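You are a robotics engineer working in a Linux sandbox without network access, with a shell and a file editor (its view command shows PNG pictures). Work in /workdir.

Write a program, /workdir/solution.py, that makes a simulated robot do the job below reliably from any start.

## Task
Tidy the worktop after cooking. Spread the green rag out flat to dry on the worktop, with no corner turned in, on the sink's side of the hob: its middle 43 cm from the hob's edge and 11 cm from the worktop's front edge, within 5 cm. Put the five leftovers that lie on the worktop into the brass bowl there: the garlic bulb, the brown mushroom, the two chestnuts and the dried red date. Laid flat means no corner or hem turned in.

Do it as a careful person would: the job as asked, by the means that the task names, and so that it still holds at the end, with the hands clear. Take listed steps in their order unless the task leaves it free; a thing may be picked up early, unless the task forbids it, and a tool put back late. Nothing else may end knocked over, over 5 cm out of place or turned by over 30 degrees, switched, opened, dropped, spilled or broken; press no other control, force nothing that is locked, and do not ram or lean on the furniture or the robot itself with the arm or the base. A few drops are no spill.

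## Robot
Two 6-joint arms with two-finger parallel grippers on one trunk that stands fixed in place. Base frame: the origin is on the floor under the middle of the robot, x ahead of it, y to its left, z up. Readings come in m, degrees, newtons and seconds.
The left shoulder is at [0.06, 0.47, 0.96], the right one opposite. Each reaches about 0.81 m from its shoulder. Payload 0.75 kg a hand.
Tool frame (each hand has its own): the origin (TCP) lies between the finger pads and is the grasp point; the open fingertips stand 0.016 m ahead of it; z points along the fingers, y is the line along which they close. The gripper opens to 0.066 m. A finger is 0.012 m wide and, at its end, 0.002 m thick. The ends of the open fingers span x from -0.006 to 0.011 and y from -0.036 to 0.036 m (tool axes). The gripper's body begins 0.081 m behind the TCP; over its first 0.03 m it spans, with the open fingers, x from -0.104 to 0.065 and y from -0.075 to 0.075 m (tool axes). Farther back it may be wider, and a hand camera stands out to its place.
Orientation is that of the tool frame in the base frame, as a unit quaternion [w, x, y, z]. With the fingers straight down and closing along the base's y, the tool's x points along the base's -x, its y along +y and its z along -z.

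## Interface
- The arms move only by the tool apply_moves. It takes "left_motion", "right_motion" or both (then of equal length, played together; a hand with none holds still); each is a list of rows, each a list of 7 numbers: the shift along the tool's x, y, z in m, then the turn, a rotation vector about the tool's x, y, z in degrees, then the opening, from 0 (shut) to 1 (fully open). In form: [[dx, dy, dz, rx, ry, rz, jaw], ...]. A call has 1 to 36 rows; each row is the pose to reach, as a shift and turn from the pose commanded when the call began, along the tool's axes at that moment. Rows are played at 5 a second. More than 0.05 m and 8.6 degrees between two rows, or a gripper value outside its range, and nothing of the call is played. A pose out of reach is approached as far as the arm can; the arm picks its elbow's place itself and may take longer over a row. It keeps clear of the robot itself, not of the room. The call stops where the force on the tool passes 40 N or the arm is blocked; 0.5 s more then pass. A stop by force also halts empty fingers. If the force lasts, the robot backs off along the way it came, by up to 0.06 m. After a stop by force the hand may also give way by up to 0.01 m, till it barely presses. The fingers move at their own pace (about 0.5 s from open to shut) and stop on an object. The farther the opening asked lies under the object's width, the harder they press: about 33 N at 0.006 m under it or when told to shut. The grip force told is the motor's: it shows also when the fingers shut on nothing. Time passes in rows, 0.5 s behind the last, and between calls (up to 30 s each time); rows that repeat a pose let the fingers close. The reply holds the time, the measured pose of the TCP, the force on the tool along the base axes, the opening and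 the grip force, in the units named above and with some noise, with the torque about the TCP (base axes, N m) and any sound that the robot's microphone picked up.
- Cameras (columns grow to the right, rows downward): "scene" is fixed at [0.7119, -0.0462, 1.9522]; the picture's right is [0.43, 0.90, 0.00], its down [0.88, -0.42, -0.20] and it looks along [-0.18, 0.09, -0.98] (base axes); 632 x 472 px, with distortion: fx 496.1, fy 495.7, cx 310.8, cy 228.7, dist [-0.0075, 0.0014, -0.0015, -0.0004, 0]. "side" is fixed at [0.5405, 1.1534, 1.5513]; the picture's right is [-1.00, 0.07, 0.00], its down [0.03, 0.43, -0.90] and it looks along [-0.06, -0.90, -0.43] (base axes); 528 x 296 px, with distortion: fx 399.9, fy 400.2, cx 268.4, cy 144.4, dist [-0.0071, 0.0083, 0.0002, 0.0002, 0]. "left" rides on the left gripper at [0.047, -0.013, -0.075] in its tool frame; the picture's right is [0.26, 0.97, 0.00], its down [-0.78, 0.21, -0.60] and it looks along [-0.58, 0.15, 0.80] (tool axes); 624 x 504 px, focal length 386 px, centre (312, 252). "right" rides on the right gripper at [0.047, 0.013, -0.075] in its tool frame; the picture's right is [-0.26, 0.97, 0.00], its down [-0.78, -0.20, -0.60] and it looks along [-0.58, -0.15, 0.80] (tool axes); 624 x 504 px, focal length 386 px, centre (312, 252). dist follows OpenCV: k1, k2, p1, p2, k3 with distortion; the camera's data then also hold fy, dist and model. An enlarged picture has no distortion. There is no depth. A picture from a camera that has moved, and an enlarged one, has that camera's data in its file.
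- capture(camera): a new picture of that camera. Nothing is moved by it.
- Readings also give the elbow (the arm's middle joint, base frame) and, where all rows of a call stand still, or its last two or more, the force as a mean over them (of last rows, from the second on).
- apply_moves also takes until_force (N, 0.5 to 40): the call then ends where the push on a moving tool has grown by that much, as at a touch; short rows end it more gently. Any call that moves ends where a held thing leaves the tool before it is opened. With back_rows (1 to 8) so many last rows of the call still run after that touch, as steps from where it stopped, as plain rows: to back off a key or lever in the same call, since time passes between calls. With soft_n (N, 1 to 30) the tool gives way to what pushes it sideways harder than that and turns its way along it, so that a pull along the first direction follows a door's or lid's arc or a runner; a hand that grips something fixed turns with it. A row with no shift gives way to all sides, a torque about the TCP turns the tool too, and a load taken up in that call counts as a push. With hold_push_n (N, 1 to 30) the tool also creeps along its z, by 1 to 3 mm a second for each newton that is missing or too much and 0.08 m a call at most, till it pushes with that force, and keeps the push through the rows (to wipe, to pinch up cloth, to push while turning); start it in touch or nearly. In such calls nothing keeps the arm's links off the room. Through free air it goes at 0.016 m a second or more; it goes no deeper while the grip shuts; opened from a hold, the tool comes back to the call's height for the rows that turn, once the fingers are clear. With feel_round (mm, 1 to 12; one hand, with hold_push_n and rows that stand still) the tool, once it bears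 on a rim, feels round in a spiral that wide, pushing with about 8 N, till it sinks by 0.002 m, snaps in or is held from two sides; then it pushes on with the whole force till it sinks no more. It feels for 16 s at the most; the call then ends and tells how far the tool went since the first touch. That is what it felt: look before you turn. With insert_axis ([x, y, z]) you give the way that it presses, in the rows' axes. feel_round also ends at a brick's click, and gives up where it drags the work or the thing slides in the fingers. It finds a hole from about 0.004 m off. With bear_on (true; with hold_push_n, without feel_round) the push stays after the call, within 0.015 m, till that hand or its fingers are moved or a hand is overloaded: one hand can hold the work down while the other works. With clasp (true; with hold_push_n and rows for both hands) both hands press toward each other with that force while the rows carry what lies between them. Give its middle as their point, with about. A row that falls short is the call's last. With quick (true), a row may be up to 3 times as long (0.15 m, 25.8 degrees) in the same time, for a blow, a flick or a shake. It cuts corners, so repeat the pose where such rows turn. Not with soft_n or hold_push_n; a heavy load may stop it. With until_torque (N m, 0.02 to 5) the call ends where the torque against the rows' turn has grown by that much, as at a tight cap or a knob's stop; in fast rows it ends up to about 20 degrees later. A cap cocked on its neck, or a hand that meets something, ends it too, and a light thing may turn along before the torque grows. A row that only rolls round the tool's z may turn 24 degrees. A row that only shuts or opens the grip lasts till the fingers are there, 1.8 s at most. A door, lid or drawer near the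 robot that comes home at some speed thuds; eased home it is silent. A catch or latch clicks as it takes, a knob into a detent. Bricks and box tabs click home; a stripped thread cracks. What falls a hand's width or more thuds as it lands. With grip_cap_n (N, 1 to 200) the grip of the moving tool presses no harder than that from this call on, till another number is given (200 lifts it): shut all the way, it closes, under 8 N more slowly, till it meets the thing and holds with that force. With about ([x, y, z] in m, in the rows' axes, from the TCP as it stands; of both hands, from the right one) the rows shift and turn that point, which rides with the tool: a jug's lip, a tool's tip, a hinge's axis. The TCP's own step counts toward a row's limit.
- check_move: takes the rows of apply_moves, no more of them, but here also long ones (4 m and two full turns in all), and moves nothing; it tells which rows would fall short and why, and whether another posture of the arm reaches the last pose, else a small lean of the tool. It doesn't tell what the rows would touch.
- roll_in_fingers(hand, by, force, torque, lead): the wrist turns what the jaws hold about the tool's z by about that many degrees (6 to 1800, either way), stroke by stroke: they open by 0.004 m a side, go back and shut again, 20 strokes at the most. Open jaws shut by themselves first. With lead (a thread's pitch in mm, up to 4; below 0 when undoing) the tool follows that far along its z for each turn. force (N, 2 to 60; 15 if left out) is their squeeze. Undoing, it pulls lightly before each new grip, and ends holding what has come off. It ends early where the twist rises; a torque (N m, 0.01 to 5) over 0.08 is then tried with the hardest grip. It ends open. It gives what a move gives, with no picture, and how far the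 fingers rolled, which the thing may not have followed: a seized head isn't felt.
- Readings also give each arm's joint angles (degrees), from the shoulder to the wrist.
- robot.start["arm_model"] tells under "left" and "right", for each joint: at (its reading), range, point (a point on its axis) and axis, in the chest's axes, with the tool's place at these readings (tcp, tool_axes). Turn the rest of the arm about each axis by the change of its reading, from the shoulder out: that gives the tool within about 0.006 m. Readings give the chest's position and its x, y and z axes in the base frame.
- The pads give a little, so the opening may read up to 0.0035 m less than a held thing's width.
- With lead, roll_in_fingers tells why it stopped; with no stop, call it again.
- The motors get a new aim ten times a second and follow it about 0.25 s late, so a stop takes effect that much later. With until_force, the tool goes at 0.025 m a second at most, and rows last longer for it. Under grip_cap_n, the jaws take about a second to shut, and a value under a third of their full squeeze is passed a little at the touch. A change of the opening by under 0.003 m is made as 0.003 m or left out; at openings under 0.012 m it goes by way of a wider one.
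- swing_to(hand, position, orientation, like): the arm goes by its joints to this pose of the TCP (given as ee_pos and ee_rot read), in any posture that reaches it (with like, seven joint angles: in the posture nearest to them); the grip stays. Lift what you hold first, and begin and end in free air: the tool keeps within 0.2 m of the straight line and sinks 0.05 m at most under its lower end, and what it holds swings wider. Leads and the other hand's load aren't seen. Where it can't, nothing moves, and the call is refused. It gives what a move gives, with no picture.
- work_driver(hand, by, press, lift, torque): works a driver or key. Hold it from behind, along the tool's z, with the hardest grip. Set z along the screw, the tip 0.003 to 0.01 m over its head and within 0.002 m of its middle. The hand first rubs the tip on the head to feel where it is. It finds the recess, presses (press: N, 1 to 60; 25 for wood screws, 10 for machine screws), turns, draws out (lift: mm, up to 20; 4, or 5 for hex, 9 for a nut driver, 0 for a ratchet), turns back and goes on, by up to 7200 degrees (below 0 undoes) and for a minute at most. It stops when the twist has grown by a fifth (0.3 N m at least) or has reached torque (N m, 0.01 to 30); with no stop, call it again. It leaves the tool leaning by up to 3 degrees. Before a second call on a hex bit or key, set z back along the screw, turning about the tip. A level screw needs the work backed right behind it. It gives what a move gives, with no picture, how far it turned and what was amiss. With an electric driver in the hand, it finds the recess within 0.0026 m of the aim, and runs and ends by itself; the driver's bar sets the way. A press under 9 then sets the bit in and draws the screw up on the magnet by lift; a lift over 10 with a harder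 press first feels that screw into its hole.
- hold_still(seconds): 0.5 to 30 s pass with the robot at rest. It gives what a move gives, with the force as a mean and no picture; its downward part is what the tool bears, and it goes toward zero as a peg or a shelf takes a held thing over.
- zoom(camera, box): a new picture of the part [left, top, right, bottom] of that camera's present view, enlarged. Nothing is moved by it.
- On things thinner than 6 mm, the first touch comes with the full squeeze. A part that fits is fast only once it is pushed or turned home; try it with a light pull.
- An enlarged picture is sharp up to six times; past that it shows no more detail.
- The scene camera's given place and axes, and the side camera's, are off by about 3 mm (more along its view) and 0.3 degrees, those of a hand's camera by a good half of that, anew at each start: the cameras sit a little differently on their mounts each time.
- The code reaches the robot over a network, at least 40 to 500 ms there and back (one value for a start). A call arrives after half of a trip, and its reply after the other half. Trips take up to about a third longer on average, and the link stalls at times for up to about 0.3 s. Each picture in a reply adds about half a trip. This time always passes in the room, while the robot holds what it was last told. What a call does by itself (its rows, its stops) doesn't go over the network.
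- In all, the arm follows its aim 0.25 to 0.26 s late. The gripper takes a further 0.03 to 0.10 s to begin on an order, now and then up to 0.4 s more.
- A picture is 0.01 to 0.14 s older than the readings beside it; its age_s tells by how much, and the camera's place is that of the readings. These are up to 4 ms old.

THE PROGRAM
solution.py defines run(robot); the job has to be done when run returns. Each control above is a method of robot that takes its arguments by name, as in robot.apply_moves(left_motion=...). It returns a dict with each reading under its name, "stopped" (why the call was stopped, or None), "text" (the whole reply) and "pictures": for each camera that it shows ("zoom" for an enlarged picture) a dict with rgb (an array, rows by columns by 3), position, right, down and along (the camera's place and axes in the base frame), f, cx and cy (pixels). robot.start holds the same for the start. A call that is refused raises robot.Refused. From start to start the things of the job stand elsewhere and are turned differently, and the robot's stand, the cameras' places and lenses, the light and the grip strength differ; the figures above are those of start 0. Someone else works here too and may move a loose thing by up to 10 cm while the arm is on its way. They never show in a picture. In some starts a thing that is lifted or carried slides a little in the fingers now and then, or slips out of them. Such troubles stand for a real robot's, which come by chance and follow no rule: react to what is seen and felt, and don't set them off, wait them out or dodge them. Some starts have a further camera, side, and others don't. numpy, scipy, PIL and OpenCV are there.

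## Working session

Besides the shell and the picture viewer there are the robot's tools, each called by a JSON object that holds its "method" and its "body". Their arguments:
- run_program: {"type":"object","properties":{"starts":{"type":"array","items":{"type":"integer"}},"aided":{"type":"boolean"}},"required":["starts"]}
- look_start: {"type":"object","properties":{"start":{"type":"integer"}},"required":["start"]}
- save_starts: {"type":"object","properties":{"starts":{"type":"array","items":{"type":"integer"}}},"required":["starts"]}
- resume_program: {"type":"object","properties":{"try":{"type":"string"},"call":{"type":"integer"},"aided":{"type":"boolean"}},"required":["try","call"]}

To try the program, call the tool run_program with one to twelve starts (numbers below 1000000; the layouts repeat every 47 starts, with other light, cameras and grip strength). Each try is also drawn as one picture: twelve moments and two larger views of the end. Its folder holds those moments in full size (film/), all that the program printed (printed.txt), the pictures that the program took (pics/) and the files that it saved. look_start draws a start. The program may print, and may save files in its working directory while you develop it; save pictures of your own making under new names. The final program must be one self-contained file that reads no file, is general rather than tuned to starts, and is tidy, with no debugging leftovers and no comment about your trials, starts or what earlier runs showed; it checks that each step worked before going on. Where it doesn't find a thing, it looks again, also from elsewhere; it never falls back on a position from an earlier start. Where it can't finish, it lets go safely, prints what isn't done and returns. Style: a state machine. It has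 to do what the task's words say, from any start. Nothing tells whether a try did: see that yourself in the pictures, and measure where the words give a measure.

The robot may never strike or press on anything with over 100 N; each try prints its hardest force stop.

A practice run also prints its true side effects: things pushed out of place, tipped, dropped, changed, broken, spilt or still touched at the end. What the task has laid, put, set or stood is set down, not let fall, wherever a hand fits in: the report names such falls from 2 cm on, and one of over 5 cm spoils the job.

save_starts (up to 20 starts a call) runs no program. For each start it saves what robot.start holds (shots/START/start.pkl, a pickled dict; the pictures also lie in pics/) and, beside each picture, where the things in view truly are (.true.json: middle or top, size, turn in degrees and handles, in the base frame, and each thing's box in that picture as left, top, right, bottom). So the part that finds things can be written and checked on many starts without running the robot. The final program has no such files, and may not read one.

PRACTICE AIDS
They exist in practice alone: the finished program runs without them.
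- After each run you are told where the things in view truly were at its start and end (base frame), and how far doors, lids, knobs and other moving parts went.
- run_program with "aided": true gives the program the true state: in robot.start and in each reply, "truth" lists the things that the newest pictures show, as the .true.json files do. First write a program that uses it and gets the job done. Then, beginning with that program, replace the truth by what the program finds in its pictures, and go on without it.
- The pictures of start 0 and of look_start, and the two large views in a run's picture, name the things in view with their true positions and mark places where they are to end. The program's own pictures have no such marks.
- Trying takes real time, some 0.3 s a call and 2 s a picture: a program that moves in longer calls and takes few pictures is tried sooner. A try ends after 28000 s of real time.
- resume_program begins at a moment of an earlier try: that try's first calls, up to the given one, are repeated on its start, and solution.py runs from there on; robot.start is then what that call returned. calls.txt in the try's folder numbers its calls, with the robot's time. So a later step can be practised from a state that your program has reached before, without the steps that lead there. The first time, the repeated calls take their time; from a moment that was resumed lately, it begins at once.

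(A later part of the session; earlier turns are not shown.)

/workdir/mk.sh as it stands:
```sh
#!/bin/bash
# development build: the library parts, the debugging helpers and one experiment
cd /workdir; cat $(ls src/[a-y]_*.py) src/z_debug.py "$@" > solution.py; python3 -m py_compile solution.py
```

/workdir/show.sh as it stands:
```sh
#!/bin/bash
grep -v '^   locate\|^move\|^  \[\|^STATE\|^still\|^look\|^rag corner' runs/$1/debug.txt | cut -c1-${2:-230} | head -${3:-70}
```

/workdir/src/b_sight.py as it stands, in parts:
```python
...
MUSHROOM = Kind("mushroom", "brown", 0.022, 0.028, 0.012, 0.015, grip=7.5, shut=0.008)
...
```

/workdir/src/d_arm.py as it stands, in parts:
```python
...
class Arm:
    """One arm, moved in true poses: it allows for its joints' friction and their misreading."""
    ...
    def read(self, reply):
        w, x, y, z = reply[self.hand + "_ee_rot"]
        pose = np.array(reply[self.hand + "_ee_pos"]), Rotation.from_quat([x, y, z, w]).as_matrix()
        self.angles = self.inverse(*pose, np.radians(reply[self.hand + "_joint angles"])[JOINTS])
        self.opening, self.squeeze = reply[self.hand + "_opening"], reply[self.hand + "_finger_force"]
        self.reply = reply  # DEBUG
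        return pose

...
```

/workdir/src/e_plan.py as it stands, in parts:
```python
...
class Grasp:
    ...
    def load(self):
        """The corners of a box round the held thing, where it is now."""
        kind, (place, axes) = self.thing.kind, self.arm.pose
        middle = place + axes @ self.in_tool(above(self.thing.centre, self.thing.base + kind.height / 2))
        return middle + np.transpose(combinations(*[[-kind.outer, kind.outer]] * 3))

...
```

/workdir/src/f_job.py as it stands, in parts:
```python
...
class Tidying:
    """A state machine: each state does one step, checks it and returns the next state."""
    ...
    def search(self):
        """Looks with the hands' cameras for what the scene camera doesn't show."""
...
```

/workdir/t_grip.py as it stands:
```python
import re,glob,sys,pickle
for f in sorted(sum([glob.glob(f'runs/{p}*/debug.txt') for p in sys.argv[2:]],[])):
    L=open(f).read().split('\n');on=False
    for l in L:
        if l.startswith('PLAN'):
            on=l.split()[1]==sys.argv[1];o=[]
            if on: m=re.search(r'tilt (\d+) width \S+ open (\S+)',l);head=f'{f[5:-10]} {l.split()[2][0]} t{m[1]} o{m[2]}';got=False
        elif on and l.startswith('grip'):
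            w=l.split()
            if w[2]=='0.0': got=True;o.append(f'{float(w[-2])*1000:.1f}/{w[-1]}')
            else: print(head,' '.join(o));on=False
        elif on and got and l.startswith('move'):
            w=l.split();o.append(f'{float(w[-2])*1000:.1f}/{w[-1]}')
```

```bash
cd /workdir; ./show.sh 020_start307 175 100 | grep -v '^TRUTH' | tail -n +16; echo;  ./show.sh 020_start36 175 100 | grep -v '^TRUTH' | tail -n +14
```

```text
press miss [ 2.8 -1.8  1. ]
slide miss [ 3.9 -0.4  1.3]
SURVEY 3 rag (array([0.114, 0.436]), array([0.101, 0.15 ], dtype=float32)) bowl [ 0.558 -0.115] [('date', 0.529, -0.277), ('mushroom', 0.55, -0.003), ('chestnut', 0.527, 0.131
  options date [None, ('r', True, 1.1, 4.2)]
  options chestnut [('l', True, 1.5, 26.8), None, ('l', False, 1.5, 36.3), None]
  options chestnut [('l', True, 1.9, 27.1), ('r', True, 5.0, 8.4), ('l', False, 2.0, 17.3), ('r', False, 5.3, 12.5)]
PLAN date right bowl at [ 0.532 -0.277  0.896] yaw 4 tilt 0 width 0.021 open 0.045 cost 1.1 4.2 release [ 0.558 -0.115  0.915] tilt 24.0
settle miss [ 0.4 -0.4  0.2]
grip right 0.0 t 100.5 jaw 0.0194 5.6
settle miss [-0.1 -0.5  0.2]
grip right 0.0324 t 110.4 jaw 0.0319 0.1
SURVEY 4 rag (array([0.114, 0.436]), array([0.101, 0.15 ], dtype=float32)) bowl [ 0.558 -0.115] [('mushroom', 0.55, -0.003), ('chestnut', 0.527, 0.131), ('chestnut', 0.527, 0.
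  options chestnut [('l', True, 1.5, 25.0), None, ('l', False, 1.5, 36.3), None]
  options chestnut [('l', True, 1.9, 25.8), ('r', True, 5.1, 8.4), ('l', False, 2.0, 17.7), ('r', False, 5.5, 12.4)]
PLAN chestnut right bowl at [0.522 0.074 0.897] yaw 37 tilt 52 width 0.031 open 0.048 cost 5.1 8.4 release [ 0.569 -0.114  0.926] tilt 32.0
settle miss [0.3 0.5 1.2]
grip right 0.0 t 130.2 jaw 0.0294 6.6
settle miss [-0.6  1.4  0.8]
grip right 0.04239999999999999 t 140.3 jaw 0.0421 0.1
SURVEY 5 rag (array([0.114, 0.436]), array([0.101, 0.15 ], dtype=float32)) bowl [ 0.558 -0.115] [('mushroom', 0.55, -0.003), ('chestnut', 0.527, 0.131), ('garlic', 0.671, -0.1
  options chestnut [('l', True, 1.5, 25.0), None, ('l', False, 1.8, 18.4), None]
PLAN chestnut left worktop at [0.53  0.131 0.898] yaw -90 tilt 28 width 0.027 open 0.051 cost 1.8 18.4 release [0.55  0.093 0.899] tilt 28.0
settle miss [0.2 0.8 1.6]
grip left 0.0 t 163.3 jaw 0.0313 7.8
settle miss [-0.3  0.3  2.2]
grip left 0.044300000000000006 t 171.3 jaw 0.0443 0.1
SURVEY 6 rag (array([0.114, 0.436]), array([0.101, 0.15 ], dtype=float32)) bowl [ 0.557 -0.115] [('mushroom', 0.55, -0.003), ('chestnut', 0.551, 0.093), ('garlic', 0.671, -0.1
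  options chestnut [('l', True, 1.7, 25.5), ('r', True, 29.2, 33.0), ('l', False, 1.7, 17.6), ('r', False, 29.3, 36.7)]
PLAN chestnut left worktop at [0.554 0.093 0.898] yaw -26 tilt 28 width 0.031 open 0.054 cost 1.7 17.6 release [0.542 0.075 0.899] tilt 28.0
settle miss [ 1.6 -1.8  2.7]
grip left 0.0 t 192.8 jaw 0.0305 6.0
settle miss [-0.5 -0.4  2.1]
grip left 0.0435 t 200.1 jaw 0.0429 0.0
SURVEY 7 rag (array([0.114, 0.436]), array([0.101, 0.15 ], dtype=float32)) bowl [ 0.558 -0.115] [('mushroom', 0.55, -0.003), ('chestnut', 0.539, 0.078), ('garlic', 0.671, -0.1
  options chestnut [('l', True, 1.6, 25.7), ('r', True, 7.4, 11.0), ('l', False, 1.7, 35.4), ('r', False, 8.2, 15.3)]
PLAN chestnut right bowl at [0.534 0.075 0.897] yaw 31 tilt 52 width 0.033 open 0.051 cost 7.4 11.0 release [ 0.568 -0.116  0.927] tilt 32.0
settle miss [0.6 1.5 1.1]
grip right 0.0 t 220.1 jaw 0.0324 6.7
settle miss [-0.2  1.8  0.8]
grip right 0.045399999999999996 t 230.1 jaw 0.0451 0.1
SURVEY 8 rag (array([0.114, 0.436]), array([0.101, 0.15 ], dtype=float32)) bowl [ 0.558 -0.115] [('mushroom', 0.55, -0.003), ('garlic', 0.671, -0.196)] in: []
  options mushroom [('l', True, 2.3, 14.9), ('r', True, 3.4, 6.5)]
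PLAN mushroom right bowl at [ 0.546 -0.003  0.915] yaw 8 tilt 50 width 0.012 open 0.036 cost 3.4 6.5 release [ 0.543 -0.134  0.944] tilt 32.0
settle miss [-0.9  0.7  1.3]
grip right 0.008 t 247.3 jaw 0.0089 15.2
settle miss [-1.4  1.5  0.7]
grip right 0.0219 t 256.9 jaw 0.0216 0.1
SURVEY 9 rag (array([0.114, 0.436]), array([0.101, 0.15 ], dtype=float32)) bowl [ 0.555 -0.116] [('garlic', 0.671, -0.196)] in: ['mushroom']
  options garlic [None, ('r', True, 2.3, 6.3)]
PLAN garlic right bowl at [ 0.671 -0.195  0.899] yaw 42 tilt 44 width 0.05 open 0.066 cost 2.3 6.3 release [ 0.571 -0.103  0.931] tilt 32.0
settle miss [-0.2  1.5  0.4]
grip right 0.0 t 273.9 jaw 0.0448 8.0
STOPPED stopped in row 6 (right hand): the held thing left the tool; the commanded pose is now the measured one | TEXT t: 276.9 ; left_ee_pos: [0.2559, 0.2628, 1.0787] ; left_
grip right 0.0274 t 278.4 jaw 0.0275 0.0
SURVEY 10 rag (array([0.114, 0.436]), array([0.101, 0.15 ], dtype=float32)) bowl [ 0.555 -0.116] [('garlic', 0.656, -0.187)] in: ['mushroom']
  options garlic [None, ('r', True, 2.5, 5.9)]
PLAN garlic right bowl at [ 0.654 -0.191  0.902] yaw 49 tilt 44 width 0.046 open 0.063 cost 2.5 5.9 release [ 0.57  -0.108  0.935] tilt 32.0
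settle miss [ 0.2 -1.   1.2]
grip right 0.0 t 295.7 jaw 0.0432 8.3
settle miss [ 1.3 -0.5  1.6]
grip right 0.0562 t 304.6 jaw 0.0564 0.2
SURVEY 11 rag (array([0.114, 0.436]), array([0.101, 0.15 ], dtype=float32)) bowl [ 0.556 -0.117] [] in: ['mushroom', 'garlic']

  options date [None, ('r', True, 1.1, 4.5)]
  options chestnut [('l', True, 1.4, 28.7), None, ('l', False, 2.2, 14.3), None]
  options chestnut [('l', True, 1.7, 28.4), ('r', True, 4.5, 8.4), ('l', False, 2.3, 14.5), ('r', False, 5.2, 13.4)]
PLAN date right bowl at [ 0.54  -0.269  0.896] yaw -1 tilt 0 width 0.02 open 0.045 cost 1.1 4.5 release [ 0.565 -0.109  0.914] tilt 24.0
settle miss [0.  0.1 0.9]
grip right 0.0 t 77.5 jaw 0.0197 5.4
settle miss [ 1.1 -1.2 -0.7]
grip right 0.03269999999999999 t 90.0 jaw 0.0331 0.1
SURVEY 3 rag (array([0.114, 0.455]), array([0.1  , 0.149], dtype=float32)) bowl [ 0.552 -0.078] [('date', 0.536, -0.268), ('mushroom', 0.72, 0.063), ('chestnut', 0.535, 0.134)
  options date [None, ('r', True, 3.3, 7.6), None, ('r', False, 3.6, 9.9)]
  options chestnut [('l', True, 1.4, 20.7), None, ('l', False, 2.2, 35.5), None]
  options chestnut [('l', True, 1.7, 21.1), ('r', True, 6.4, 10.6), ('l', False, 2.3, 35.6), ('r', False, 6.7, 16.8)]
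PLAN date right bowl at [ 0.54  -0.269  0.896] yaw -25 tilt 0 width 0.022 open 0.045 cost 3.3 7.6 release [ 0.557 -0.067  0.919] tilt 32.0
settle miss [-0.4  0.7  1.2]
grip right 0.0 t 114.2 jaw 0.0206 7.5
settle miss [-0.4  0.2 -2. ]
grip right 0.033600000000000005 t 124.7 jaw 0.034 0.1
SURVEY 4 rag (array([0.114, 0.455]), array([0.1  , 0.149], dtype=float32)) bowl [ 0.551 -0.078] [('mushroom', 0.72, 0.063), ('chestnut', 0.535, 0.134), ('chestnut', 0.535, 0.0
  options chestnut [('l', True, 1.3, 20.7), None, ('l', False, 2.2, 35.5), None]
  options chestnut [('l', True, 1.8, 21.1), ('r', True, 6.4, 10.5), ('l', False, 2.1, 35.6), ('r', False, 6.7, 15.2)]
PLAN chestnut right bowl at [0.53  0.078 0.897] yaw 31 tilt 54 width 0.032 open 0.051 cost 6.4 10.5 release [ 0.567 -0.064  0.926] tilt 40.0
settle miss [-0.4  1.2  0.4]
grip right 0.0 t 145.8 jaw 0.0284 9.0
settle miss [-0.9  0.3 -1.2]
grip right 0.041400000000000006 t 155.6 jaw 0.0414 0.0
SURVEY 5 rag (array([0.114, 0.455]), array([0.1  , 0.149], dtype=float32)) bowl [ 0.551 -0.078] [('mushroom', 0.72, 0.063), ('chestnut', 0.535, 0.134), ('garlic', 0.619, -0.27
  options chestnut [('l', True, 1.4, 20.7), None, ('l', False, 2.1, 35.5), None]
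PLAN chestnut left bowl at [0.538 0.129 0.898] yaw -53 tilt 16 width 0.03 open 0.054 cost 1.4 20.7 release [ 0.529 -0.053  0.949] tilt 56.0
settle miss [-0.4  0.  -1. ]
grip left 0.0 t 174.5 jaw 0.029 8.4
settle miss [-0.9 -1.1  1.6]
grip left 0.041999999999999996 t 184.6 jaw 0.042 0.0
SURVEY 6 rag (array([0.114, 0.455]), array([0.1 , 0.15], dtype=float32)) bowl [ 0.551 -0.078] [('mushroom', 0.72, 0.063), ('garlic', 0.618, -0.271)] in: []
  options mushroom [None, None, None, None]
  options garlic [None, ('r', True, 1.0, 5.2)]
PLAN garlic right bowl at [ 0.618 -0.272  0.899] yaw -4 tilt 20 width 0.05 open 0.066 cost 1.0 5.2 release [ 0.557 -0.069  0.928] tilt 32.0
settle miss [-0.4 -0.2 -0.6]
grip right 0.0 t 203.4 jaw 0.0488 6.6
settle miss [0.1 1.4 0.9]
grip right 0.06180000000000001 t 213.8 jaw 0.0618 0.2
SURVEY 7 rag (array([0.114, 0.455]), array([0.1  , 0.149], dtype=float32)) bowl [ 0.554 -0.078] [('mushroom', 0.72, 0.063)] in: ['garlic']
  options mushroom [None, None, None, None]
```

```bash
cd /workdir; python3 - <<'E'
import pickle
L=pickle.load(open('runs/020_start307/log.pkl','rb'))
seen=None
for i,(n,k,r) in enumerate(L):
    for t in r.get('truth',[]):
        if 'shiitake' in t['name']:
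            d={a:b for a,b in t.items() if a not in('box','centre','turn','tilt','boxes')}
            if seen is None or d.keys()!=seen.keys() or d['name']!=seen['name']: print(i,t)
            seen=d
for i,(n,k,r) in enumerate(L):
    if n=='apply_moves' and 243<r['t']<260: print(i,r['t'],[x for x in r['text'].split('\n') if 'sound' in x or 'heard' in x], r['right_opening'], r['right_finger_force'], r['right_wrist_force'],len(k['right_motion']))
print(L[30][2].keys())
import re
for i,(n,k,r) in enumerate(L):
    s=[x for x in r.get('text','').split('\n') if re.search('sound|heard|crack|thud',x)]
    if s: print(i,r['t'],s)
E
```

```text
0 {'name': 'shiitake mushroom', 'centre': [0.611, 0.052, 0.897], 'size': [0.052, 0.052, 0.034], 'yaw': 157.0, 'tilt': 0, 'foot_top_z': [0.88, 0.914]}
140 244.5 [] 0.0365 0.1 [-15.5, -20.0, 1.7] 4
141 247.3 [] 0.0089 15.2 [-15.9, -21.3, 0.2] 3
142 251.2 [] 0.0084 13.9 [-1.3, -0.4, -9.0] 16
144 253.3 [] 0.0084 14.7 [4.4, 2.6, 6.9] 6
145 254.6 [] 0.0084 13.7 [4.4, 4.1, 6.6] 3
146 256.9 [] 0.0216 0.1 [-1.3, 0.1, -1.3] 3
147 258.7 [] 0.0216 0.1 [-0.1, 1.4, -7.9] 6
dict_keys(['stopped', 'text', 't', 'left_ee_pos', 'left_ee_rot', 'left_wrist_force', 'left_wrist_torque', 'left_opening', 'left_finger_force', 'left_joint angles', 'left_elbow', 'right_ee_pos', 'right_ee_rot', 'right_wrist_force', 'right_wrist_torque', 'right_opening', 'right_finger_force', 'right_joint angles', 'right_elbow', "left joints allow a turn about the tool's z of", 'chest position', 'chest axes', 'truth', 'pictures'])
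```

```bash
cd /workdir; ls runs/009_start3; python3 t_grip.py mushroom 007 008 009 | cut -c1-100; grep -l broken runs/*/*.txt runs/*/*.json 2>/dev/null | head
```

```text
calls.txt
debug.txt
film
film.png
log.pkl
pics
printed.txt
solution.py
survey00.jpg
survey01.jpg
survey02.jpg
survey03.jpg
survey04.jpg
survey05.jpg
survey06.jpg
survey07.jpg
007_start5 r t36 o0.036 9.5/13.0 9.5/13.1 9.5/12.9 9.5/12.9
007_start5 r t0 o0.036 9.5/12.8 9.5/12.2 9.5/12.5 9.5/12.6
008_start0 l t52 o0.036 9.3/16.3 9.3/15.8 9.3/15.5 9.3/15.4
008_start0 r t40 o0.036 9.3/15.6 9.3/15.9 9.3/15.6 9.3/15.6
008_start2 r t40 o0.036 9.7/11.0 9.7/10.8 9.7/10.5 9.7/10.2
008_start2 r t0 o0.036 9.7/10.6 9.7/10.6 9.7/10.2 9.7/10.2
008_start26 l t40 o0.036 9.5/11.5 9.5/11.9 9.5/12.1 9.5/11.4
008_start26 r t48 o0.03 9.9/10.9 9.7/10.7 9.7/9.9 9.9/10.9
008_start8 r t56 o0.036 8.8/11.3 8.8/11.8 8.8/11.2 8.8/11.3
009_start1000 r t48 o0.036 9.9/12.8 9.6/12.2 9.6/12.3 9.6/12.8
009_start1000 r t12 o0.036 10.2/10.6 9.6/10.6 9.6/10.8 9.6/10.4
009_start11 l t32 o0.036 9.4/11.8 9.4/11.9 9.4/12.4 9.4/12.6
009_start11 r t40 o0.03 9.5/13.3 9.5/13.6 9.5/13.0 9.5/12.7
009_start15 r t40 o0.036 9.3/14.8 9.6/9.9 9.6/10.3 9.6/10.2
009_start15 r t12 o0.03 9.0/16.8 8.7/16.4 8.7/16.4 8.7/16.4
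009_start19 l t32 o0.036 9.2/12.9 9.2/12.6 9.2/12.9 9.2/12.3
009_start19 r t36 o0.03 8.5/16.3 8.3/15.7 8.3/16.4 8.3/15.7
009_start3 l t44 o0.036 10.2/11.2 10.1/11.0 10.1/11.0 10.1/11.5
009_start3 r t36 o0.03 9.4/13.6 9.4/13.5 9.4/13.5 9.4/12.8
009_start31 l t44 o0.036 9.1/15.0 9.1/14.7 9.1/15.4 9.1/15.2
009_start31 r t40 o0.024 9.5/15.5 9.5/15.6 9.5/15.9 9.5/15.8
009_start34 r t52 o0.036 9.7/10.7 9.7/10.7 9.7/10.8 9.7/11.1
009_start34 r t12 o0.036 9.9/14.0 9.9/13.1 9.9/14.2 9.9/13.5
009_start42 l t48 o0.036 9.1/13.8 9.1/14.0 9.1/13.8 9.1/13.4
009_start42 r t44 o0.024 9.5/15.8 9.5/15.3 9.5/15.4 9.1/14.9 9.1/15.6
009_start43 r t44 o0.036 8.6/15.2 8.6/14.8 8.6/15.1 8.6/14.6 8.6/14.9
009_start49 r t40 o0.036 9.9/11.4 9.9/11.4 9.9/11.6 9.9/11.4
009_start49 r t0 o0.036 9.9/11.3 9.9/11.1 9.9/10.2 9.9/10.9
009_start7 r t40 o0.03 9.0/15.5 8.9/15.3 8.9/15.5 8.9/15.4
009_start7 r t8 o0.036 8.8/17.4 8.7/17.5 8.7/16.6 8.7/17.4
009_start8 l t48 o0.036 9.2/10.8 9.2/10.9 9.2/11.0 9.2/10.7 9.2/10.2 9.2/10.6
009_start8 l t48 o0.036 9.2/11.8 9.2/11.5 9.2/11.5 9.2/11.6
```

```bash
cd /workdir; cat > /tmp/exp_grip.py <<'E'

_decide, _begin = Tidying.decide, Tidying.begin
def _d(self):
    if getattr(self, "_did", 0): return None
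    self._did = 1
    n = int(open("/tmp/counter").read()) if os.path.exists("/tmp/counter") else int(self.robot.start["pictures"]["scene"]["rgb"].sum())
    try: open("/tmp/counter", "w").write(str(n + 1))
    except Exception: pass
    object.__setattr__(MUSHROOM, "grip", 200)
    object.__setattr__(MUSHROOM, "shut", [0.0095, 0.009, 0.0086, 0.0082, 0.0078, 0.0074][n % 6])
    return _decide(self)
Tidying.decide = _d
_grip = Arm.grip
def _g(self, jaw, **k):
    _grip(self, jaw, **k); print("grip", round(jaw * 1000, 1), self.opening, self.squeeze)
Arm.grip = _g
Tidying.undone = lambda self: []
E
echo 0 > /tmp/counter; ./mk.sh /tmp/exp_grip.py
```

```text
(no output)
```

{"method": "run_program", "body": {"starts": [2,49,96,143,190,237,14,61,108,155], "aided": true}}

```text
start 2: the program crashed; ended at 8 s after 9 calls; force stops 0; side effects: none; picture: runs/021_start2/film.png
truly, at the start (base frame, m): green rag middle [0.56, 0.199, 0.881], its own corners [[0.495, 0.259, 0.881], [0.528, 0.116, 0.881], [0.625, 0.14, 0.881], [0.591, 0.281, 0.881]], 100% lying open; worktop top [0.64, -0.2, 0.88], turned -90.0 degrees; dried jujube middle [0.485, -0.375, 0.888], turned -90.0 degrees; brass bowl middle [0.515, -0.214, 0.908], turned -90.0 degrees; garlic bulb middle [0.585, -0.322, 0.898], turned 3.0 degrees; shiitake mushroom middle [0.641, -0.094, 0.897], turned -73.0 degrees; chestnut middle [0.485, -0.025, 0.89], turned -90.0 degrees; chestnut middle [0.485, 0.03, 0.89], turned -90.0 degrees
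truly, at the end (base frame, m): green rag middle [0.56, 0.199, 0.881], its own corners [[0.495, 0.259, 0.881], [0.528, 0.116, 0.881], [0.625, 0.14, 0.881], [0.591, 0.281, 0.881]], 100% lying open; worktop top [0.64, -0.2, 0.88], turned -90.0 degrees; dried jujube middle [0.485, -0.375, 0.888], turned -90.0 degrees; brass bowl middle [0.515, -0.214, 0.908], turned -90.0 degrees; garlic bulb middle [0.585, -0.322, 0.898], turned 3.0 degrees; shiitake mushroom middle [0.641, -0.094, 0.897], turned -73.0 degrees; chestnut middle [0.485, -0.025, 0.89], turned -90.0 degrees; chestnut middle [0.485, 0.03, 0.89], turned -90.0 degrees
Traceback (most recent call last):
  File "solution.py", line 1419, in run
    try: _run(rec)
         ~~~~^^^^^
  File "solution.py", line 1371, in run
    Tidying(robot).run()
    ~~~~~~~~~~~~~~~~~~^^
  File "solution.py", line 1141, in run
    state = state()
  File "solution.py", line 1432, in _d
    return _decide(self)
  File "solution.py", line 1220, in decide
    self.transfer = planner.set_aside(in_the_way[0], planner.swept(self.slide.laid))
                    ~~~~~~~~~~~~~~~~~^^^^^^^^^^^^^^^^^^^^^^^^^^^^^^^^^^^^^^^^^^^^^^^
  File "solution.py", line 1063, in set_aside
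    options = [self.onto_worktop(arm, thing, relief, taken) for arm in self.arms]
               ~~~~~~~~~~~~~~~~~^^^^^^^^^^^^^^^^^^^^^^^^^^^
  File "solution.py", line 1032, in onto_worktop
    costs, poses = self.releases(grasp, spots, 0.025, [grasp.tilt], relief)
                   ~~~~~~~~~~~~~^^^^^^^^^^^^^^^^^^^^^^^^^^^^^^^^^^^^^^^^^^^
  File "solution.py", line 1001, in releases
    costs[ok] += np.clip(rest + fall - HIGH[thing.kind], 0, 0.016) / 0.002
                                       ~~~~^^^^^^^^^^^^
KeyError: Kind(name='mushroom', colour='brown', inner=0.022, outer=0.028, waist=0.012, height=0.015, count=1, grip=200, shut=0.0086)

start 49: the program crashed; ended at 9 s after 9 calls; force stops 0; side effects: none; picture: runs/021_start49/film.png
truly, at the start (base frame, m): green rag middle [0.56, 0.199, 0.881], its own corners [[0.495, 0.259, 0.881], [0.528, 0.116, 0.881], [0.625, 0.14, 0.881], [0.591, 0.281, 0.881]], 100% lying open; worktop top [0.64, -0.2, 0.88], turned -90.0 degrees; dried jujube middle [0.485, -0.375, 0.888], turned -90.0 degrees; brass bowl middle [0.515, -0.214, 0.908], turned -90.0 degrees; garlic bulb middle [0.585, -0.322, 0.898], turned 3.0 degrees; shiitake mushroom middle [0.641, -0.094, 0.897], turned -73.0 degrees; chestnut middle [0.485, -0.025, 0.89], turned -90.0 degrees; chestnut middle [0.485, 0.03, 0.89], turned -90.0 degrees
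truly, at the end (base frame, m): green rag middle [0.56, 0.199, 0.881], its own corners [[0.495, 0.259, 0.881], [0.528, 0.116, 0.881], [0.625, 0.14, 0.881], [0.591, 0.281, 0.881]], 100% lying open; worktop top [0.64, -0.2, 0.88], turned -90.0 degrees; dried jujube middle [0.485, -0.375, 0.888], turned -90.0 degrees; brass bowl middle [0.515, -0.214, 0.908], turned -90.0 degrees; garlic bulb middle [0.585, -0.322, 0.898], turned 3.0 degrees; shiitake mushroom middle [0.641, -0.094, 0.897], turned -73.0 degrees; chestnut middle [0.485, -0.025, 0.89], turned -90.0 degrees; chestnut middle [0.485, 0.03, 0.89], turned -90.0 degrees
Traceback (most recent call last):
  File "solution.py", line 1419, in run
    try: _run(rec)
         ~~~~^^^^^
  File "solution.py", line 1371, in run
    Tidying(robot).run()
    ~~~~~~~~~~~~~~~~~~^^
  File "solution.py", line 1141, in run
    state = state()
  File "solution.py", line 1432, in _d
    return _decide(self)
  File "solution.py", line 1220, in decide
    self.transfer = planner.set_aside(in_the_way[0], planner.swept(self.slide.laid))
                    ~~~~~~~~~~~~~~~~~^^^^^^^^^^^^^^^^^^^^^^^^^^^^^^^^^^^^^^^^^^^^^^^
  File "solution.py", line 1063, in set_aside
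    options = [self.onto_worktop(arm, thing, relief, taken) for arm in self.arms]
               ~~~~~~~~~~~~~~~~~^^^^^^^^^^^^^^^^^^^^^^^^^^^
  File "solution.py", line 1032, in onto_worktop
    costs, poses = self.releases(grasp, spots, 0.025, [grasp.tilt], relief)
                   ~~~~~~~~~~~~~^^^^^^^^^^^^^^^^^^^^^^^^^^^^^^^^^^^^^^^^^^^
  File "solution.py", line 1001, in releases
    costs[ok] += np.clip(rest + fall - HIGH[thing.kind], 0, 0.016) / 0.002
                                       ~~~~^^^^^^^^^^^^
KeyError: Kind(name='mushroom', colour='brown', inner=0.022, outer=0.028, waist=0.012, height=0.015, count=1, grip=200, shut=0.009)

start 96: the program crashed; ended at 7 s after 9 calls; force stops 0; side effects: none; picture: runs/021_start96/film.png
truly, at the start (base frame, m): green rag middle [0.56, 0.199, 0.881], its own corners [[0.495, 0.259, 0.881], [0.528, 0.116, 0.881], [0.625, 0.139, 0.881], [0.591, 0.281, 0.881]], 100% lying open; worktop top [0.64, -0.2, 0.88], turned -90.0 degrees; dried jujube middle [0.485, -0.375, 0.888], turned -90.0 degrees; brass bowl middle [0.515, -0.214, 0.908], turned -90.0 degrees; garlic bulb middle [0.585, -0.322, 0.898], turned 3.0 degrees; shiitake mushroom middle [0.641, -0.094, 0.897], turned -73.0 degrees; chestnut middle [0.485, -0.025, 0.89], turned -90.0 degrees; chestnut middle [0.485, 0.03, 0.89], turned -90.0 degrees
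truly, at the end (base frame, m): green rag middle [0.56, 0.199, 0.881], its own corners [[0.495, 0.259, 0.881], [0.528, 0.116, 0.881], [0.625, 0.139, 0.881], [0.591, 0.281, 0.881]], 100% lying open; worktop top [0.64, -0.2, 0.88], turned -90.0 degrees; dried jujube middle [0.485, -0.375, 0.888], turned -90.0 degrees; brass bowl middle [0.515, -0.214, 0.908], turned -90.0 degrees; garlic bulb middle [0.585, -0.322, 0.898], turned 3.0 degrees; shiitake mushroom middle [0.641, -0.094, 0.897], turned -73.0 degrees; chestnut middle [0.485, -0.025, 0.89], turned -90.0 degrees; chestnut middle [0.485, 0.03, 0.89], turned -90.0 degrees
Traceback (most recent call last):
  File "solution.py", line 1419, in run
    try: _run(rec)
         ~~~~^^^^^
  File "solution.py", line 1371, in run
    Tidying(robot).run()
    ~~~~~~~~~~~~~~~~~~^^
  File "solution.py", line 1141, in run
    state = state()
  File "solution.py", line 1432, in _d
    return _decide(self)
  File "solution.py", line 1220, in decide
    self.transfer = planner.set_aside(in_the_way[0], planner.swept(self.slide.laid))
                    ~~~~~~~~~~~~~~~~~^^^^^^^^^^^^^^^^^^^^^^^^^^^^^^^^^^^^^^^^^^^^^^^
  File "solution.py", line 1063, in set_aside
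    options = [self.onto_worktop(arm, thing, relief, taken) for arm in self.arms]
               ~~~~~~~~~~~~~~~~~^^^^^^^^^^^^^^^^^^^^^^^^^^^
  File "solution.py", line 1032, in onto_worktop
    costs, poses = self.releases(grasp, spots, 0.025, [grasp.tilt], relief)
                   ~~~~~~~~~~~~~^^^^^^^^^^^^^^^^^^^^^^^^^^^^^^^^^^^^^^^^^^^
  File "solution.py", line 1001, in releases
    costs[ok] += np.clip(rest + fall - HIGH[thing.kind], 0, 0.016) / 0.002
                                       ~~~~^^^^^^^^^^^^
KeyError: Kind(name='mushroom', colour='brown', inner=0.022, outer=0.028, waist=0.012, height=0.015, count=1, grip=200, shut=0.0095)

start 143: the program crashed; ended at 8 s after 9 calls; force stops 0; side effects: none; picture: runs/021_start143/film.png
truly, at the start (base frame, m): green rag middle [0.56, 0.199, 0.881], its own corners [[0.495, 0.259, 0.881], [0.528, 0.116, 0.881], [0.625, 0.14, 0.881], [0.591, 0.281, 0.881]], 100% lying open; worktop top [0.64, -0.2, 0.88], turned -90.0 degrees; dried jujube middle [0.485, -0.375, 0.888], turned -90.0 degrees; brass bowl middle [0.515, -0.214, 0.908], turned -90.0 degrees; garlic bulb middle [0.585, -0.322, 0.898], turned 3.0 degrees; shiitake mushroom middle [0.641, -0.094, 0.897], turned -73.0 degrees; chestnut middle [0.485, -0.025, 0.89], turned -90.0 degrees; chestnut middle [0.485, 0.03, 0.89], turned -90.0 degrees
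truly, at the end (base frame, m): green rag middle [0.56, 0.199, 0.881], its own corners [[0.495, 0.259, 0.881], [0.528, 0.116, 0.881], [0.625, 0.14, 0.881], [0.591, 0.281, 0.881]], 100% lying open; worktop top [0.64, -0.2, 0.88], turned -90.0 degrees; dried jujube middle [0.485, -0.375, 0.888], turned -90.0 degrees; brass bowl middle [0.515, -0.214, 0.908], turned -90.0 degrees; garlic bulb middle [0.585, -0.322, 0.898], turned 3.0 degrees; shiitake mushroom middle [0.641, -0.094, 0.897], turned -73.0 degrees; chestnut middle [0.485, -0.025, 0.89], turned -90.0 degrees; chestnut middle [0.485, 0.03, 0.89], turned -90.0 degrees
Traceback (most recent call last):
  File "solution.py", line 1419, in run
    try: _run(rec)
         ~~~~^^^^^
  File "solution.py", line 1371, in run
    Tidying(robot).run()
    ~~~~~~~~~~~~~~~~~~^^
  File "solution.py", line 1141, in run
    state = state()
  File "solution.py", line 1432, in _d
    return _decide(self)
  File "solution.py", line 1220, in decide
    self.transfer = planner.set_aside(in_the_way[0], planner.swept(self.slide.laid))
                    ~~~~~~~~~~~~~~~~~^^^^^^^^^^^^^^^^^^^^^^^^^^^^^^^^^^^^^^^^^^^^^^^
  File "solution.py", line 1063, in set_aside
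    options = [self.onto_worktop(arm, thing, relief, taken) for arm in self.arms]
               ~~~~~~~~~~~~~~~~~^^^^^^^^^^^^^^^^^^^^^^^^^^^
  File "solution.py", line 1032, in onto_worktop
    costs, poses = self.releases(grasp, spots, 0.025, [grasp.tilt], relief)
                   ~~~~~~~~~~~~~^^^^^^^^^^^^^^^^^^^^^^^^^^^^^^^^^^^^^^^^^^^
  File "solution.py", line 1001, in releases
    costs[ok] += np.clip(rest + fall - HIGH[thing.kind], 0, 0.016) / 0.002
                                       ~~~~^^^^^^^^^^^^
KeyError: Kind(name='mushroom', colour='brown', inner=0.022, outer=0.028, waist=0.012, height=0.015, count=1, grip=200, shut=0.0082)

start 190: the program crashed; ended at 7 s after 9 calls; force stops 0; side effects: none; picture: runs/021_start190/film.png
truly, at the start (base frame, m): green rag middle [0.56, 0.199, 0.881], its own corners [[0.495, 0.259, 0.881], [0.528, 0.116, 0.881], [0.625, 0.14, 0.881], [0.591, 0.281, 0.881]], 100% lying open; worktop top [0.64, -0.2, 0.88], turned -90.0 degrees; dried jujube middle [0.485, -0.375, 0.888], turned -90.0 degrees; brass bowl middle [0.515, -0.214, 0.908], turned -90.0 degrees; garlic bulb middle [0.585, -0.322, 0.898], turned 3.0 degrees; shiitake mushroom middle [0.641, -0.094, 0.897], turned -73.0 degrees; chestnut middle [0.485, -0.025, 0.89], turned -90.0 degrees; chestnut middle [0.485, 0.03, 0.89], turned -90.0 degrees
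truly, at the end (base frame, m): green rag middle [0.56, 0.199, 0.881], its own corners [[0.495, 0.259, 0.881], [0.528, 0.116, 0.881], [0.625, 0.14, 0.881], [0.591, 0.281, 0.881]], 100% lying open; worktop top [0.64, -0.2, 0.88], turned -90.0 degrees; dried jujube middle [0.485, -0.375, 0.888], turned -90.0 degrees; brass bowl middle [0.515, -0.214, 0.908], turned -90.0 degrees; garlic bulb middle [0.585, -0.322, 0.898], turned 3.0 degrees; shiitake mushroom middle [0.641, -0.094, 0.897], turned -73.0 degrees; chestnut middle [0.485, -0.025, 0.89], turned -90.0 degrees; chestnut middle [0.485, 0.03, 0.89], turned -90.0 degrees
Traceback (most recent call last):
  File "solution.py", line 1419, in run
    try: _run(rec)
         ~~~~^^^^^
  File "solution.py", line 1371, in run
    Tidying(robot).run()
    ~~~~~~~~~~~~~~~~~~^^
  File "solution.py", line 1141, in run
    state = state()
  File "solution.py", line 1432, in _d
    return _decide(self)
  File "solution.py", line 1220, in decide
    self.transfer = planner.set_aside(in_the_way[0], planner.swept(self.slide.laid))
                    ~~~~~~~~~~~~~~~~~^^^^^^^^^^^^^^^^^^^^^^^^^^^^^^^^^^^^^^^^^^^^^^^
  File "solution.py", line 1063, in set_aside
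    options = [self.onto_worktop(arm, thing, relief, taken) for arm in self.arms]
               ~~~~~~~~~~~~~~~~~^^^^^^^^^^^^^^^^^^^^^^^^^^^
  File "solution.py", line 1032, in onto_worktop
    costs, poses = self.releases(grasp, spots, 0.025, [grasp.tilt], relief)
                   ~~~~~~~~~~~~~^^^^^^^^^^^^^^^^^^^^^^^^^^^^^^^^^^^^^^^^^^^
  File "solution.py", line 1001, in releases
    costs[ok] += np.clip(rest + fall - HIGH[thing.kind], 0, 0.016) / 0.002
                                       ~~~~^^^^^^^^^^^^
KeyError: Kind(name='mushroom', colour='brown', inner=0.022, outer=0.028, waist=0.012, height=0.015, count=1, grip=200, shut=0.0095)

start 237: the program ran to its end; ended at 37 s after 25 calls; force stops 0; side effects: none; picture: runs/021_start237/film.png
truly, at the start (base frame, m): green rag middle [0.56, 0.199, 0.881], its own corners [[0.495, 0.259, 0.881], [0.528, 0.116, 0.881], [0.625, 0.14, 0.881], [0.591, 0.281, 0.881]], 100% lying open; worktop top [0.64, -0.2, 0.88], turned -90.0 degrees; dried jujube middle [0.485, -0.375, 0.888], turned -90.0 degrees; brass bowl middle [0.515, -0.214, 0.908], turned -90.0 degrees; garlic bulb middle [0.585, -0.322, 0.898], turned 3.0 degrees; shiitake mushroom middle [0.641, -0.094, 0.897], turned -73.0 degrees; chestnut middle [0.485, -0.025, 0.89], turned -90.0 degrees; chestnut middle [0.485, 0.03, 0.89], turned -90.0 degrees
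truly, at the end (base frame, m): green rag middle [0.56, 0.199, 0.881], its own corners [[0.495, 0.259, 0.881], [0.528, 0.116, 0.881], [0.625, 0.14, 0.881], [0.591, 0.281, 0.881]], 100% lying open; worktop top [0.64, -0.2, 0.88], turned -90.0 degrees; dried jujube middle [0.485, -0.375, 0.888], turned -90.0 degrees; brass bowl middle [0.515, -0.214, 0.908], turned -90.0 degrees; garlic bulb middle [0.585, -0.322, 0.898], turned 3.0 degrees; shiitake mushroom middle [0.559, -0.376, 0.897], turned -64.0 degrees; chestnut middle [0.485, -0.025, 0.89], turned -90.0 degrees; chestnut middle [0.485, 0.03, 0.89], turned -90.0 degrees
truly, parts that move: top kitchen drawer slides from 0 (shut) to 400 (open) mm: 0 at the start, 0 to 0 on the way, 0 at the end
grip 7.8 0.0092 14.0
grip 22.2 0.0222 0.1
The rag is laid out and the leftovers are in the bowl.

start 14: the program crashed; ended at 7 s after 9 calls; force stops 0; side effects: none; picture: runs/021_start14/film.png
truly, at the start (base frame, m): green rag middle [0.61, 0.249, 0.881], its own corners [[0.545, 0.309, 0.881], [0.578, 0.166, 0.881], [0.675, 0.19, 0.881], [0.641, 0.331, 0.881]], 100% lying open; worktop top [0.69, -0.15, 0.88], turned -90.0 degrees; dried jujube middle [0.535, -0.325, 0.888], turned -90.0 degrees; brass bowl middle [0.565, -0.164, 0.908], turned -90.0 degrees; garlic bulb middle [0.659, -0.333, 0.898], turned 17.0 degrees; shiitake mushroom middle [0.626, 0.003, 0.897], turned 136.0 degrees; chestnut middle [0.535, 0.025, 0.89], turned -90.0 degrees; chestnut middle [0.535, 0.08, 0.89], turned -90.0 degrees
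truly, at the end (base frame, m): green rag middle [0.61, 0.249, 0.881], its own corners [[0.545, 0.309, 0.881], [0.578, 0.166, 0.881], [0.675, 0.19, 0.881], [0.641, 0.331, 0.881]], 100% lying open; worktop top [0.69, -0.15, 0.88], turned -90.0 degrees; dried jujube middle [0.535, -0.325, 0.888], turned -90.0 degrees; brass bowl middle [0.565, -0.164, 0.908], turned -90.0 degrees; garlic bulb middle [0.659, -0.333, 0.898], turned 17.0 degrees; shiitake mushroom middle [0.626, 0.003, 0.897], turned 136.0 degrees; chestnut middle [0.535, 0.025, 0.89], turned -90.0 degrees; chestnut middle [0.535, 0.08, 0.89], turned -90.0 degrees
Traceback (most recent call last):
  File "solution.py", line 1419, in run
    try: _run(rec)
         ~~~~^^^^^
  File "solution.py", line 1371, in run
    Tidying(robot).run()
    ~~~~~~~~~~~~~~~~~~^^
  File "solution.py", line 1141, in run
    state = state()
  File "solution.py", line 1432, in _d
    return _decide(self)
  File "solution.py", line 1220, in decide
    self.transfer = planner.set_aside(in_the_way[0], planner.swept(self.slide.laid))
                    ~~~~~~~~~~~~~~~~~^^^^^^^^^^^^^^^^^^^^^^^^^^^^^^^^^^^^^^^^^^^^^^^
  File "solution.py", line 1063, in set_aside
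    options = [self.onto_worktop(arm, thing, relief, taken) for arm in self.arms]
               ~~~~~~~~~~~~~~~~~^^^^^^^^^^^^^^^^^^^^^^^^^^^
  File "solution.py", line 1032, in onto_worktop
    costs, poses = self.releases(grasp, spots, 0.025, [grasp.tilt], relief)
                   ~~~~~~~~~~~~~^^^^^^^^^^^^^^^^^^^^^^^^^^^^^^^^^^^^^^^^^^^
  File "solution.py", line 1001, in releases
    costs[ok] += np.clip(rest + fall - HIGH[thing.kind], 0, 0.016) / 0.002
                                       ~~~~^^^^^^^^^^^^
KeyError: Kind(name='mushroom', colour='brown', inner=0.022, outer=0.028, waist=0.012, height=0.015, count=1, grip=200, shut=0.0086)

start 61: the program crashed; ended at 10 s after 9 calls; force stops 0; side effects: none; picture: runs/021_start61/film.png
truly, at the start (base frame, m): green rag middle [0.61, 0.249, 0.881], its own corners [[0.545, 0.309, 0.881], [0.578, 0.166, 0.881], [0.675, 0.189, 0.881], [0.641, 0.331, 0.881]], 100% lying open; worktop top [0.69, -0.15, 0.88], turned -90.0 degrees; dried jujube middle [0.535, -0.325, 0.888], turned -90.0 degrees; brass bowl middle [0.565, -0.164, 0.908], turned -90.0 degrees; garlic bulb middle [0.658, -0.333, 0.898], turned 17.0 degrees; shiitake mushroom middle [0.626, 0.003, 0.897], turned 136.0 degrees; chestnut middle [0.535, 0.025, 0.89], turned -90.0 degrees; chestnut middle [0.535, 0.08, 0.89], turned -90.0 degrees
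truly, at the end (base frame, m): green rag middle [0.61, 0.249, 0.881], its own corners [[0.545, 0.309, 0.881], [0.578, 0.166, 0.881], [0.675, 0.189, 0.881], [0.641, 0.331, 0.881]], 100% lying open; worktop top [0.69, -0.15, 0.88], turned -90.0 degrees; dried jujube middle [0.535, -0.325, 0.888], turned -90.0 degrees; brass bowl middle [0.565, -0.164, 0.908], turned -90.0 degrees; garlic bulb middle [0.658, -0.333, 0.898], turned 17.0 degrees; shiitake mushroom middle [0.626, 0.003, 0.897], turned 136.0 degrees; chestnut middle [0.535, 0.025, 0.89], turned -90.0 degrees; chestnut middle [0.535, 0.08, 0.89], turned -90.0 degrees
Traceback (most recent call last):
  File "solution.py", line 1419, in run
    try: _run(rec)
         ~~~~^^^^^
  File "solution.py", line 1371, in run
    Tidying(robot).run()
    ~~~~~~~~~~~~~~~~~~^^
  File "solution.py", line 1141, in run
    state = state()
  File "solution.py", line 1432, in _d
    return _decide(self)
  File "solution.py", line 1220, in decide
    self.transfer = planner.set_aside(in_the_way[0], planner.swept(self.slide.laid))
                    ~~~~~~~~~~~~~~~~~^^^^^^^^^^^^^^^^^^^^^^^^^^^^^^^^^^^^^^^^^^^^^^^
  File "solution.py", line 1063, in set_aside
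    options = [self.onto_worktop(arm, thing, relief, taken) for arm in self.arms]
               ~~~~~~~~~~~~~~~~~^^^^^^^^^^^^^^^^^^^^^^^^^^^
  File "solution.py", line 1032, in onto_worktop
    costs, poses = self.releases(grasp, spots, 0.025, [grasp.tilt], relief)
                   ~~~~~~~~~~~~~^^^^^^^^^^^^^^^^^^^^^^^^^^^^^^^^^^^^^^^^^^^
  File "solution.py", line 1001, in releases
    costs[ok] += np.clip(rest + fall - HIGH[thing.kind], 0, 0.016) / 0.002
                                       ~~~~^^^^^^^^^^^^
KeyError: Kind(name='mushroom', colour='brown', inner=0.022, outer=0.028, waist=0.012, height=0.015, count=1, grip=200, shut=0.0082)

start 108: the program crashed; ended at 7 s after 9 calls; force stops 0; side effects: none; picture: runs/021_start108/film.png
truly, at the start (base frame, m): green rag middle [0.61, 0.249, 0.881], its own corners [[0.545, 0.309, 0.881], [0.578, 0.166, 0.881], [0.675, 0.189, 0.881], [0.641, 0.331, 0.881]], 100% lying open; worktop top [0.69, -0.15, 0.88], turned -90.0 degrees; dried jujube middle [0.535, -0.325, 0.888], turned -90.0 degrees; brass bowl middle [0.565, -0.164, 0.908], turned -90.0 degrees; garlic bulb middle [0.658, -0.333, 0.898], turned 17.0 degrees; shiitake mushroom middle [0.626, 0.003, 0.897], turned 136.0 degrees; chestnut middle [0.535, 0.025, 0.89], turned -90.0 degrees; chestnut middle [0.535, 0.08, 0.89], turned -90.0 degrees
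truly, at the end (base frame, m): green rag middle [0.61, 0.249, 0.881], its own corners [[0.545, 0.309, 0.881], [0.578, 0.166, 0.881], [0.675, 0.189, 0.881], [0.641, 0.331, 0.881]], 100% lying open; worktop top [0.69, -0.15, 0.88], turned -90.0 degrees; dried jujube middle [0.535, -0.325, 0.888], turned -90.0 degrees; brass bowl middle [0.565, -0.164, 0.908], turned -90.0 degrees; garlic bulb middle [0.658, -0.333, 0.898], turned 17.0 degrees; shiitake mushroom middle [0.626, 0.003, 0.897], turned 136.0 degrees; chestnut middle [0.535, 0.025, 0.89], turned -90.0 degrees; chestnut middle [0.535, 0.08, 0.89], turned -90.0 degrees
Traceback (most recent call last):
  File "solution.py", line 1419, in run
    try: _run(rec)
         ~~~~^^^^^
  File "solution.py", line 1371, in run
    Tidying(robot).run()
    ~~~~~~~~~~~~~~~~~~^^
  File "solution.py", line 1141, in run
    state = state()
  File "solution.py", line 1432, in _d
    return _decide(self)
  File "solution.py", line 1220, in decide
    self.transfer = planner.set_aside(in_the_way[0], planner.swept(self.slide.laid))
                    ~~~~~~~~~~~~~~~~~^^^^^^^^^^^^^^^^^^^^^^^^^^^^^^^^^^^^^^^^^^^^^^^
  File "solution.py", line 1063, in set_aside
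    options = [self.onto_worktop(arm, thing, relief, taken) for arm in self.arms]
               ~~~~~~~~~~~~~~~~~^^^^^^^^^^^^^^^^^^^^^^^^^^^
  File "solution.py", line 1032, in onto_worktop
    costs, poses = self.releases(grasp, spots, 0.025, [grasp.tilt], relief)
                   ~~~~~~~~~~~~~^^^^^^^^^^^^^^^^^^^^^^^^^^^^^^^^^^^^^^^^^^^
  File "solution.py", line 1001, in releases
    costs[ok] += np.clip(rest + fall - HIGH[thing.kind], 0, 0.016) / 0.002
                                       ~~~~^^^^^^^^^^^^
KeyError: Kind(name='mushroom', colour='brown', inner=0.022, outer=0.028, waist=0.012, height=0.015, count=1, grip=200, shut=0.009)

start 155: the program crashed; ended at 7 s after 9 calls; force stops 0; side effects: none; picture: runs/021_start155/film.png
truly, at the start (base frame, m): green rag middle [0.61, 0.249, 0.881], its own corners [[0.545, 0.309, 0.881], [0.578, 0.166, 0.881], [0.675, 0.189, 0.881], [0.641, 0.331, 0.881]], 100% lying open; worktop top [0.69, -0.15, 0.88], turned -90.0 degrees; dried jujube middle [0.535, -0.325, 0.888], turned -90.0 degrees; brass bowl middle [0.565, -0.164, 0.908], turned -90.0 degrees; garlic bulb middle [0.658, -0.333, 0.898], turned 17.0 degrees; shiitake mushroom middle [0.626, 0.003, 0.897], turned 136.0 degrees; chestnut middle [0.535, 0.025, 0.89], turned -90.0 degrees; chestnut middle [0.535, 0.08, 0.89], turned -90.0 degrees
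truly, at the end (base frame, m): green rag middle [0.61, 0.249, 0.881], its own corners [[0.545, 0.309, 0.881], [0.578, 0.166, 0.881], [0.675, 0.189, 0.881], [0.641, 0.331, 0.881]], 100% lying open; worktop top [0.69, -0.15, 0.88], turned -90.0 degrees; dried jujube middle [0.535, -0.325, 0.888], turned -90.0 degrees; brass bowl middle [0.565, -0.164, 0.908], turned -90.0 degrees; garlic bulb middle [0.658, -0.333, 0.898], turned 17.0 degrees; shiitake mushroom middle [0.626, 0.003, 0.897], turned 136.0 degrees; chestnut middle [0.535, 0.025, 0.89], turned -90.0 degrees; chestnut middle [0.535, 0.08, 0.89], turned -90.0 degrees
Traceback (most recent call last):
  File "solution.py", line 1419, in run
    try: _run(rec)
         ~~~~^^^^^
  File "solution.py", line 1371, in run
    Tidying(robot).run()
    ~~~~~~~~~~~~~~~~~~^^
  File "solution.py", line 1141, in run
    state = state()
  File "solution.py", line 1432, in _d
    return _decide(self)
  File "solution.py", line 1220, in decide
    self.transfer = planner.set_aside(in_the_way[0], planner.swept(self.slide.laid))
                    ~~~~~~~~~~~~~~~~~^^^^^^^^^^^^^^^^^^^^^^^^^^^^^^^^^^^^^^^^^^^^^^^
  File "solution.py", line 1063, in set_aside
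    options = [self.onto_worktop(arm, thing, relief, taken) for arm in self.arms]
               ~~~~~~~~~~~~~~~~~^^^^^^^^^^^^^^^^^^^^^^^^^^^
  File "solution.py", line 1032, in onto_worktop
    costs, poses = self.releases(grasp, spots, 0.025, [grasp.tilt], relief)
                   ~~~~~~~~~~~~~^^^^^^^^^^^^^^^^^^^^^^^^^^^^^^^^^^^^^^^^^^^
  File "solution.py", line 1001, in releases
    costs[ok] += np.clip(rest + fall - HIGH[thing.kind], 0, 0.016) / 0.002
                                       ~~~~^^^^^^^^^^^^
KeyError: Kind(name='mushroom', colour='brown', inner=0.022, outer=0.028, waist=0.012, height=0.015, count=1, grip=200, shut=0.0074)
```

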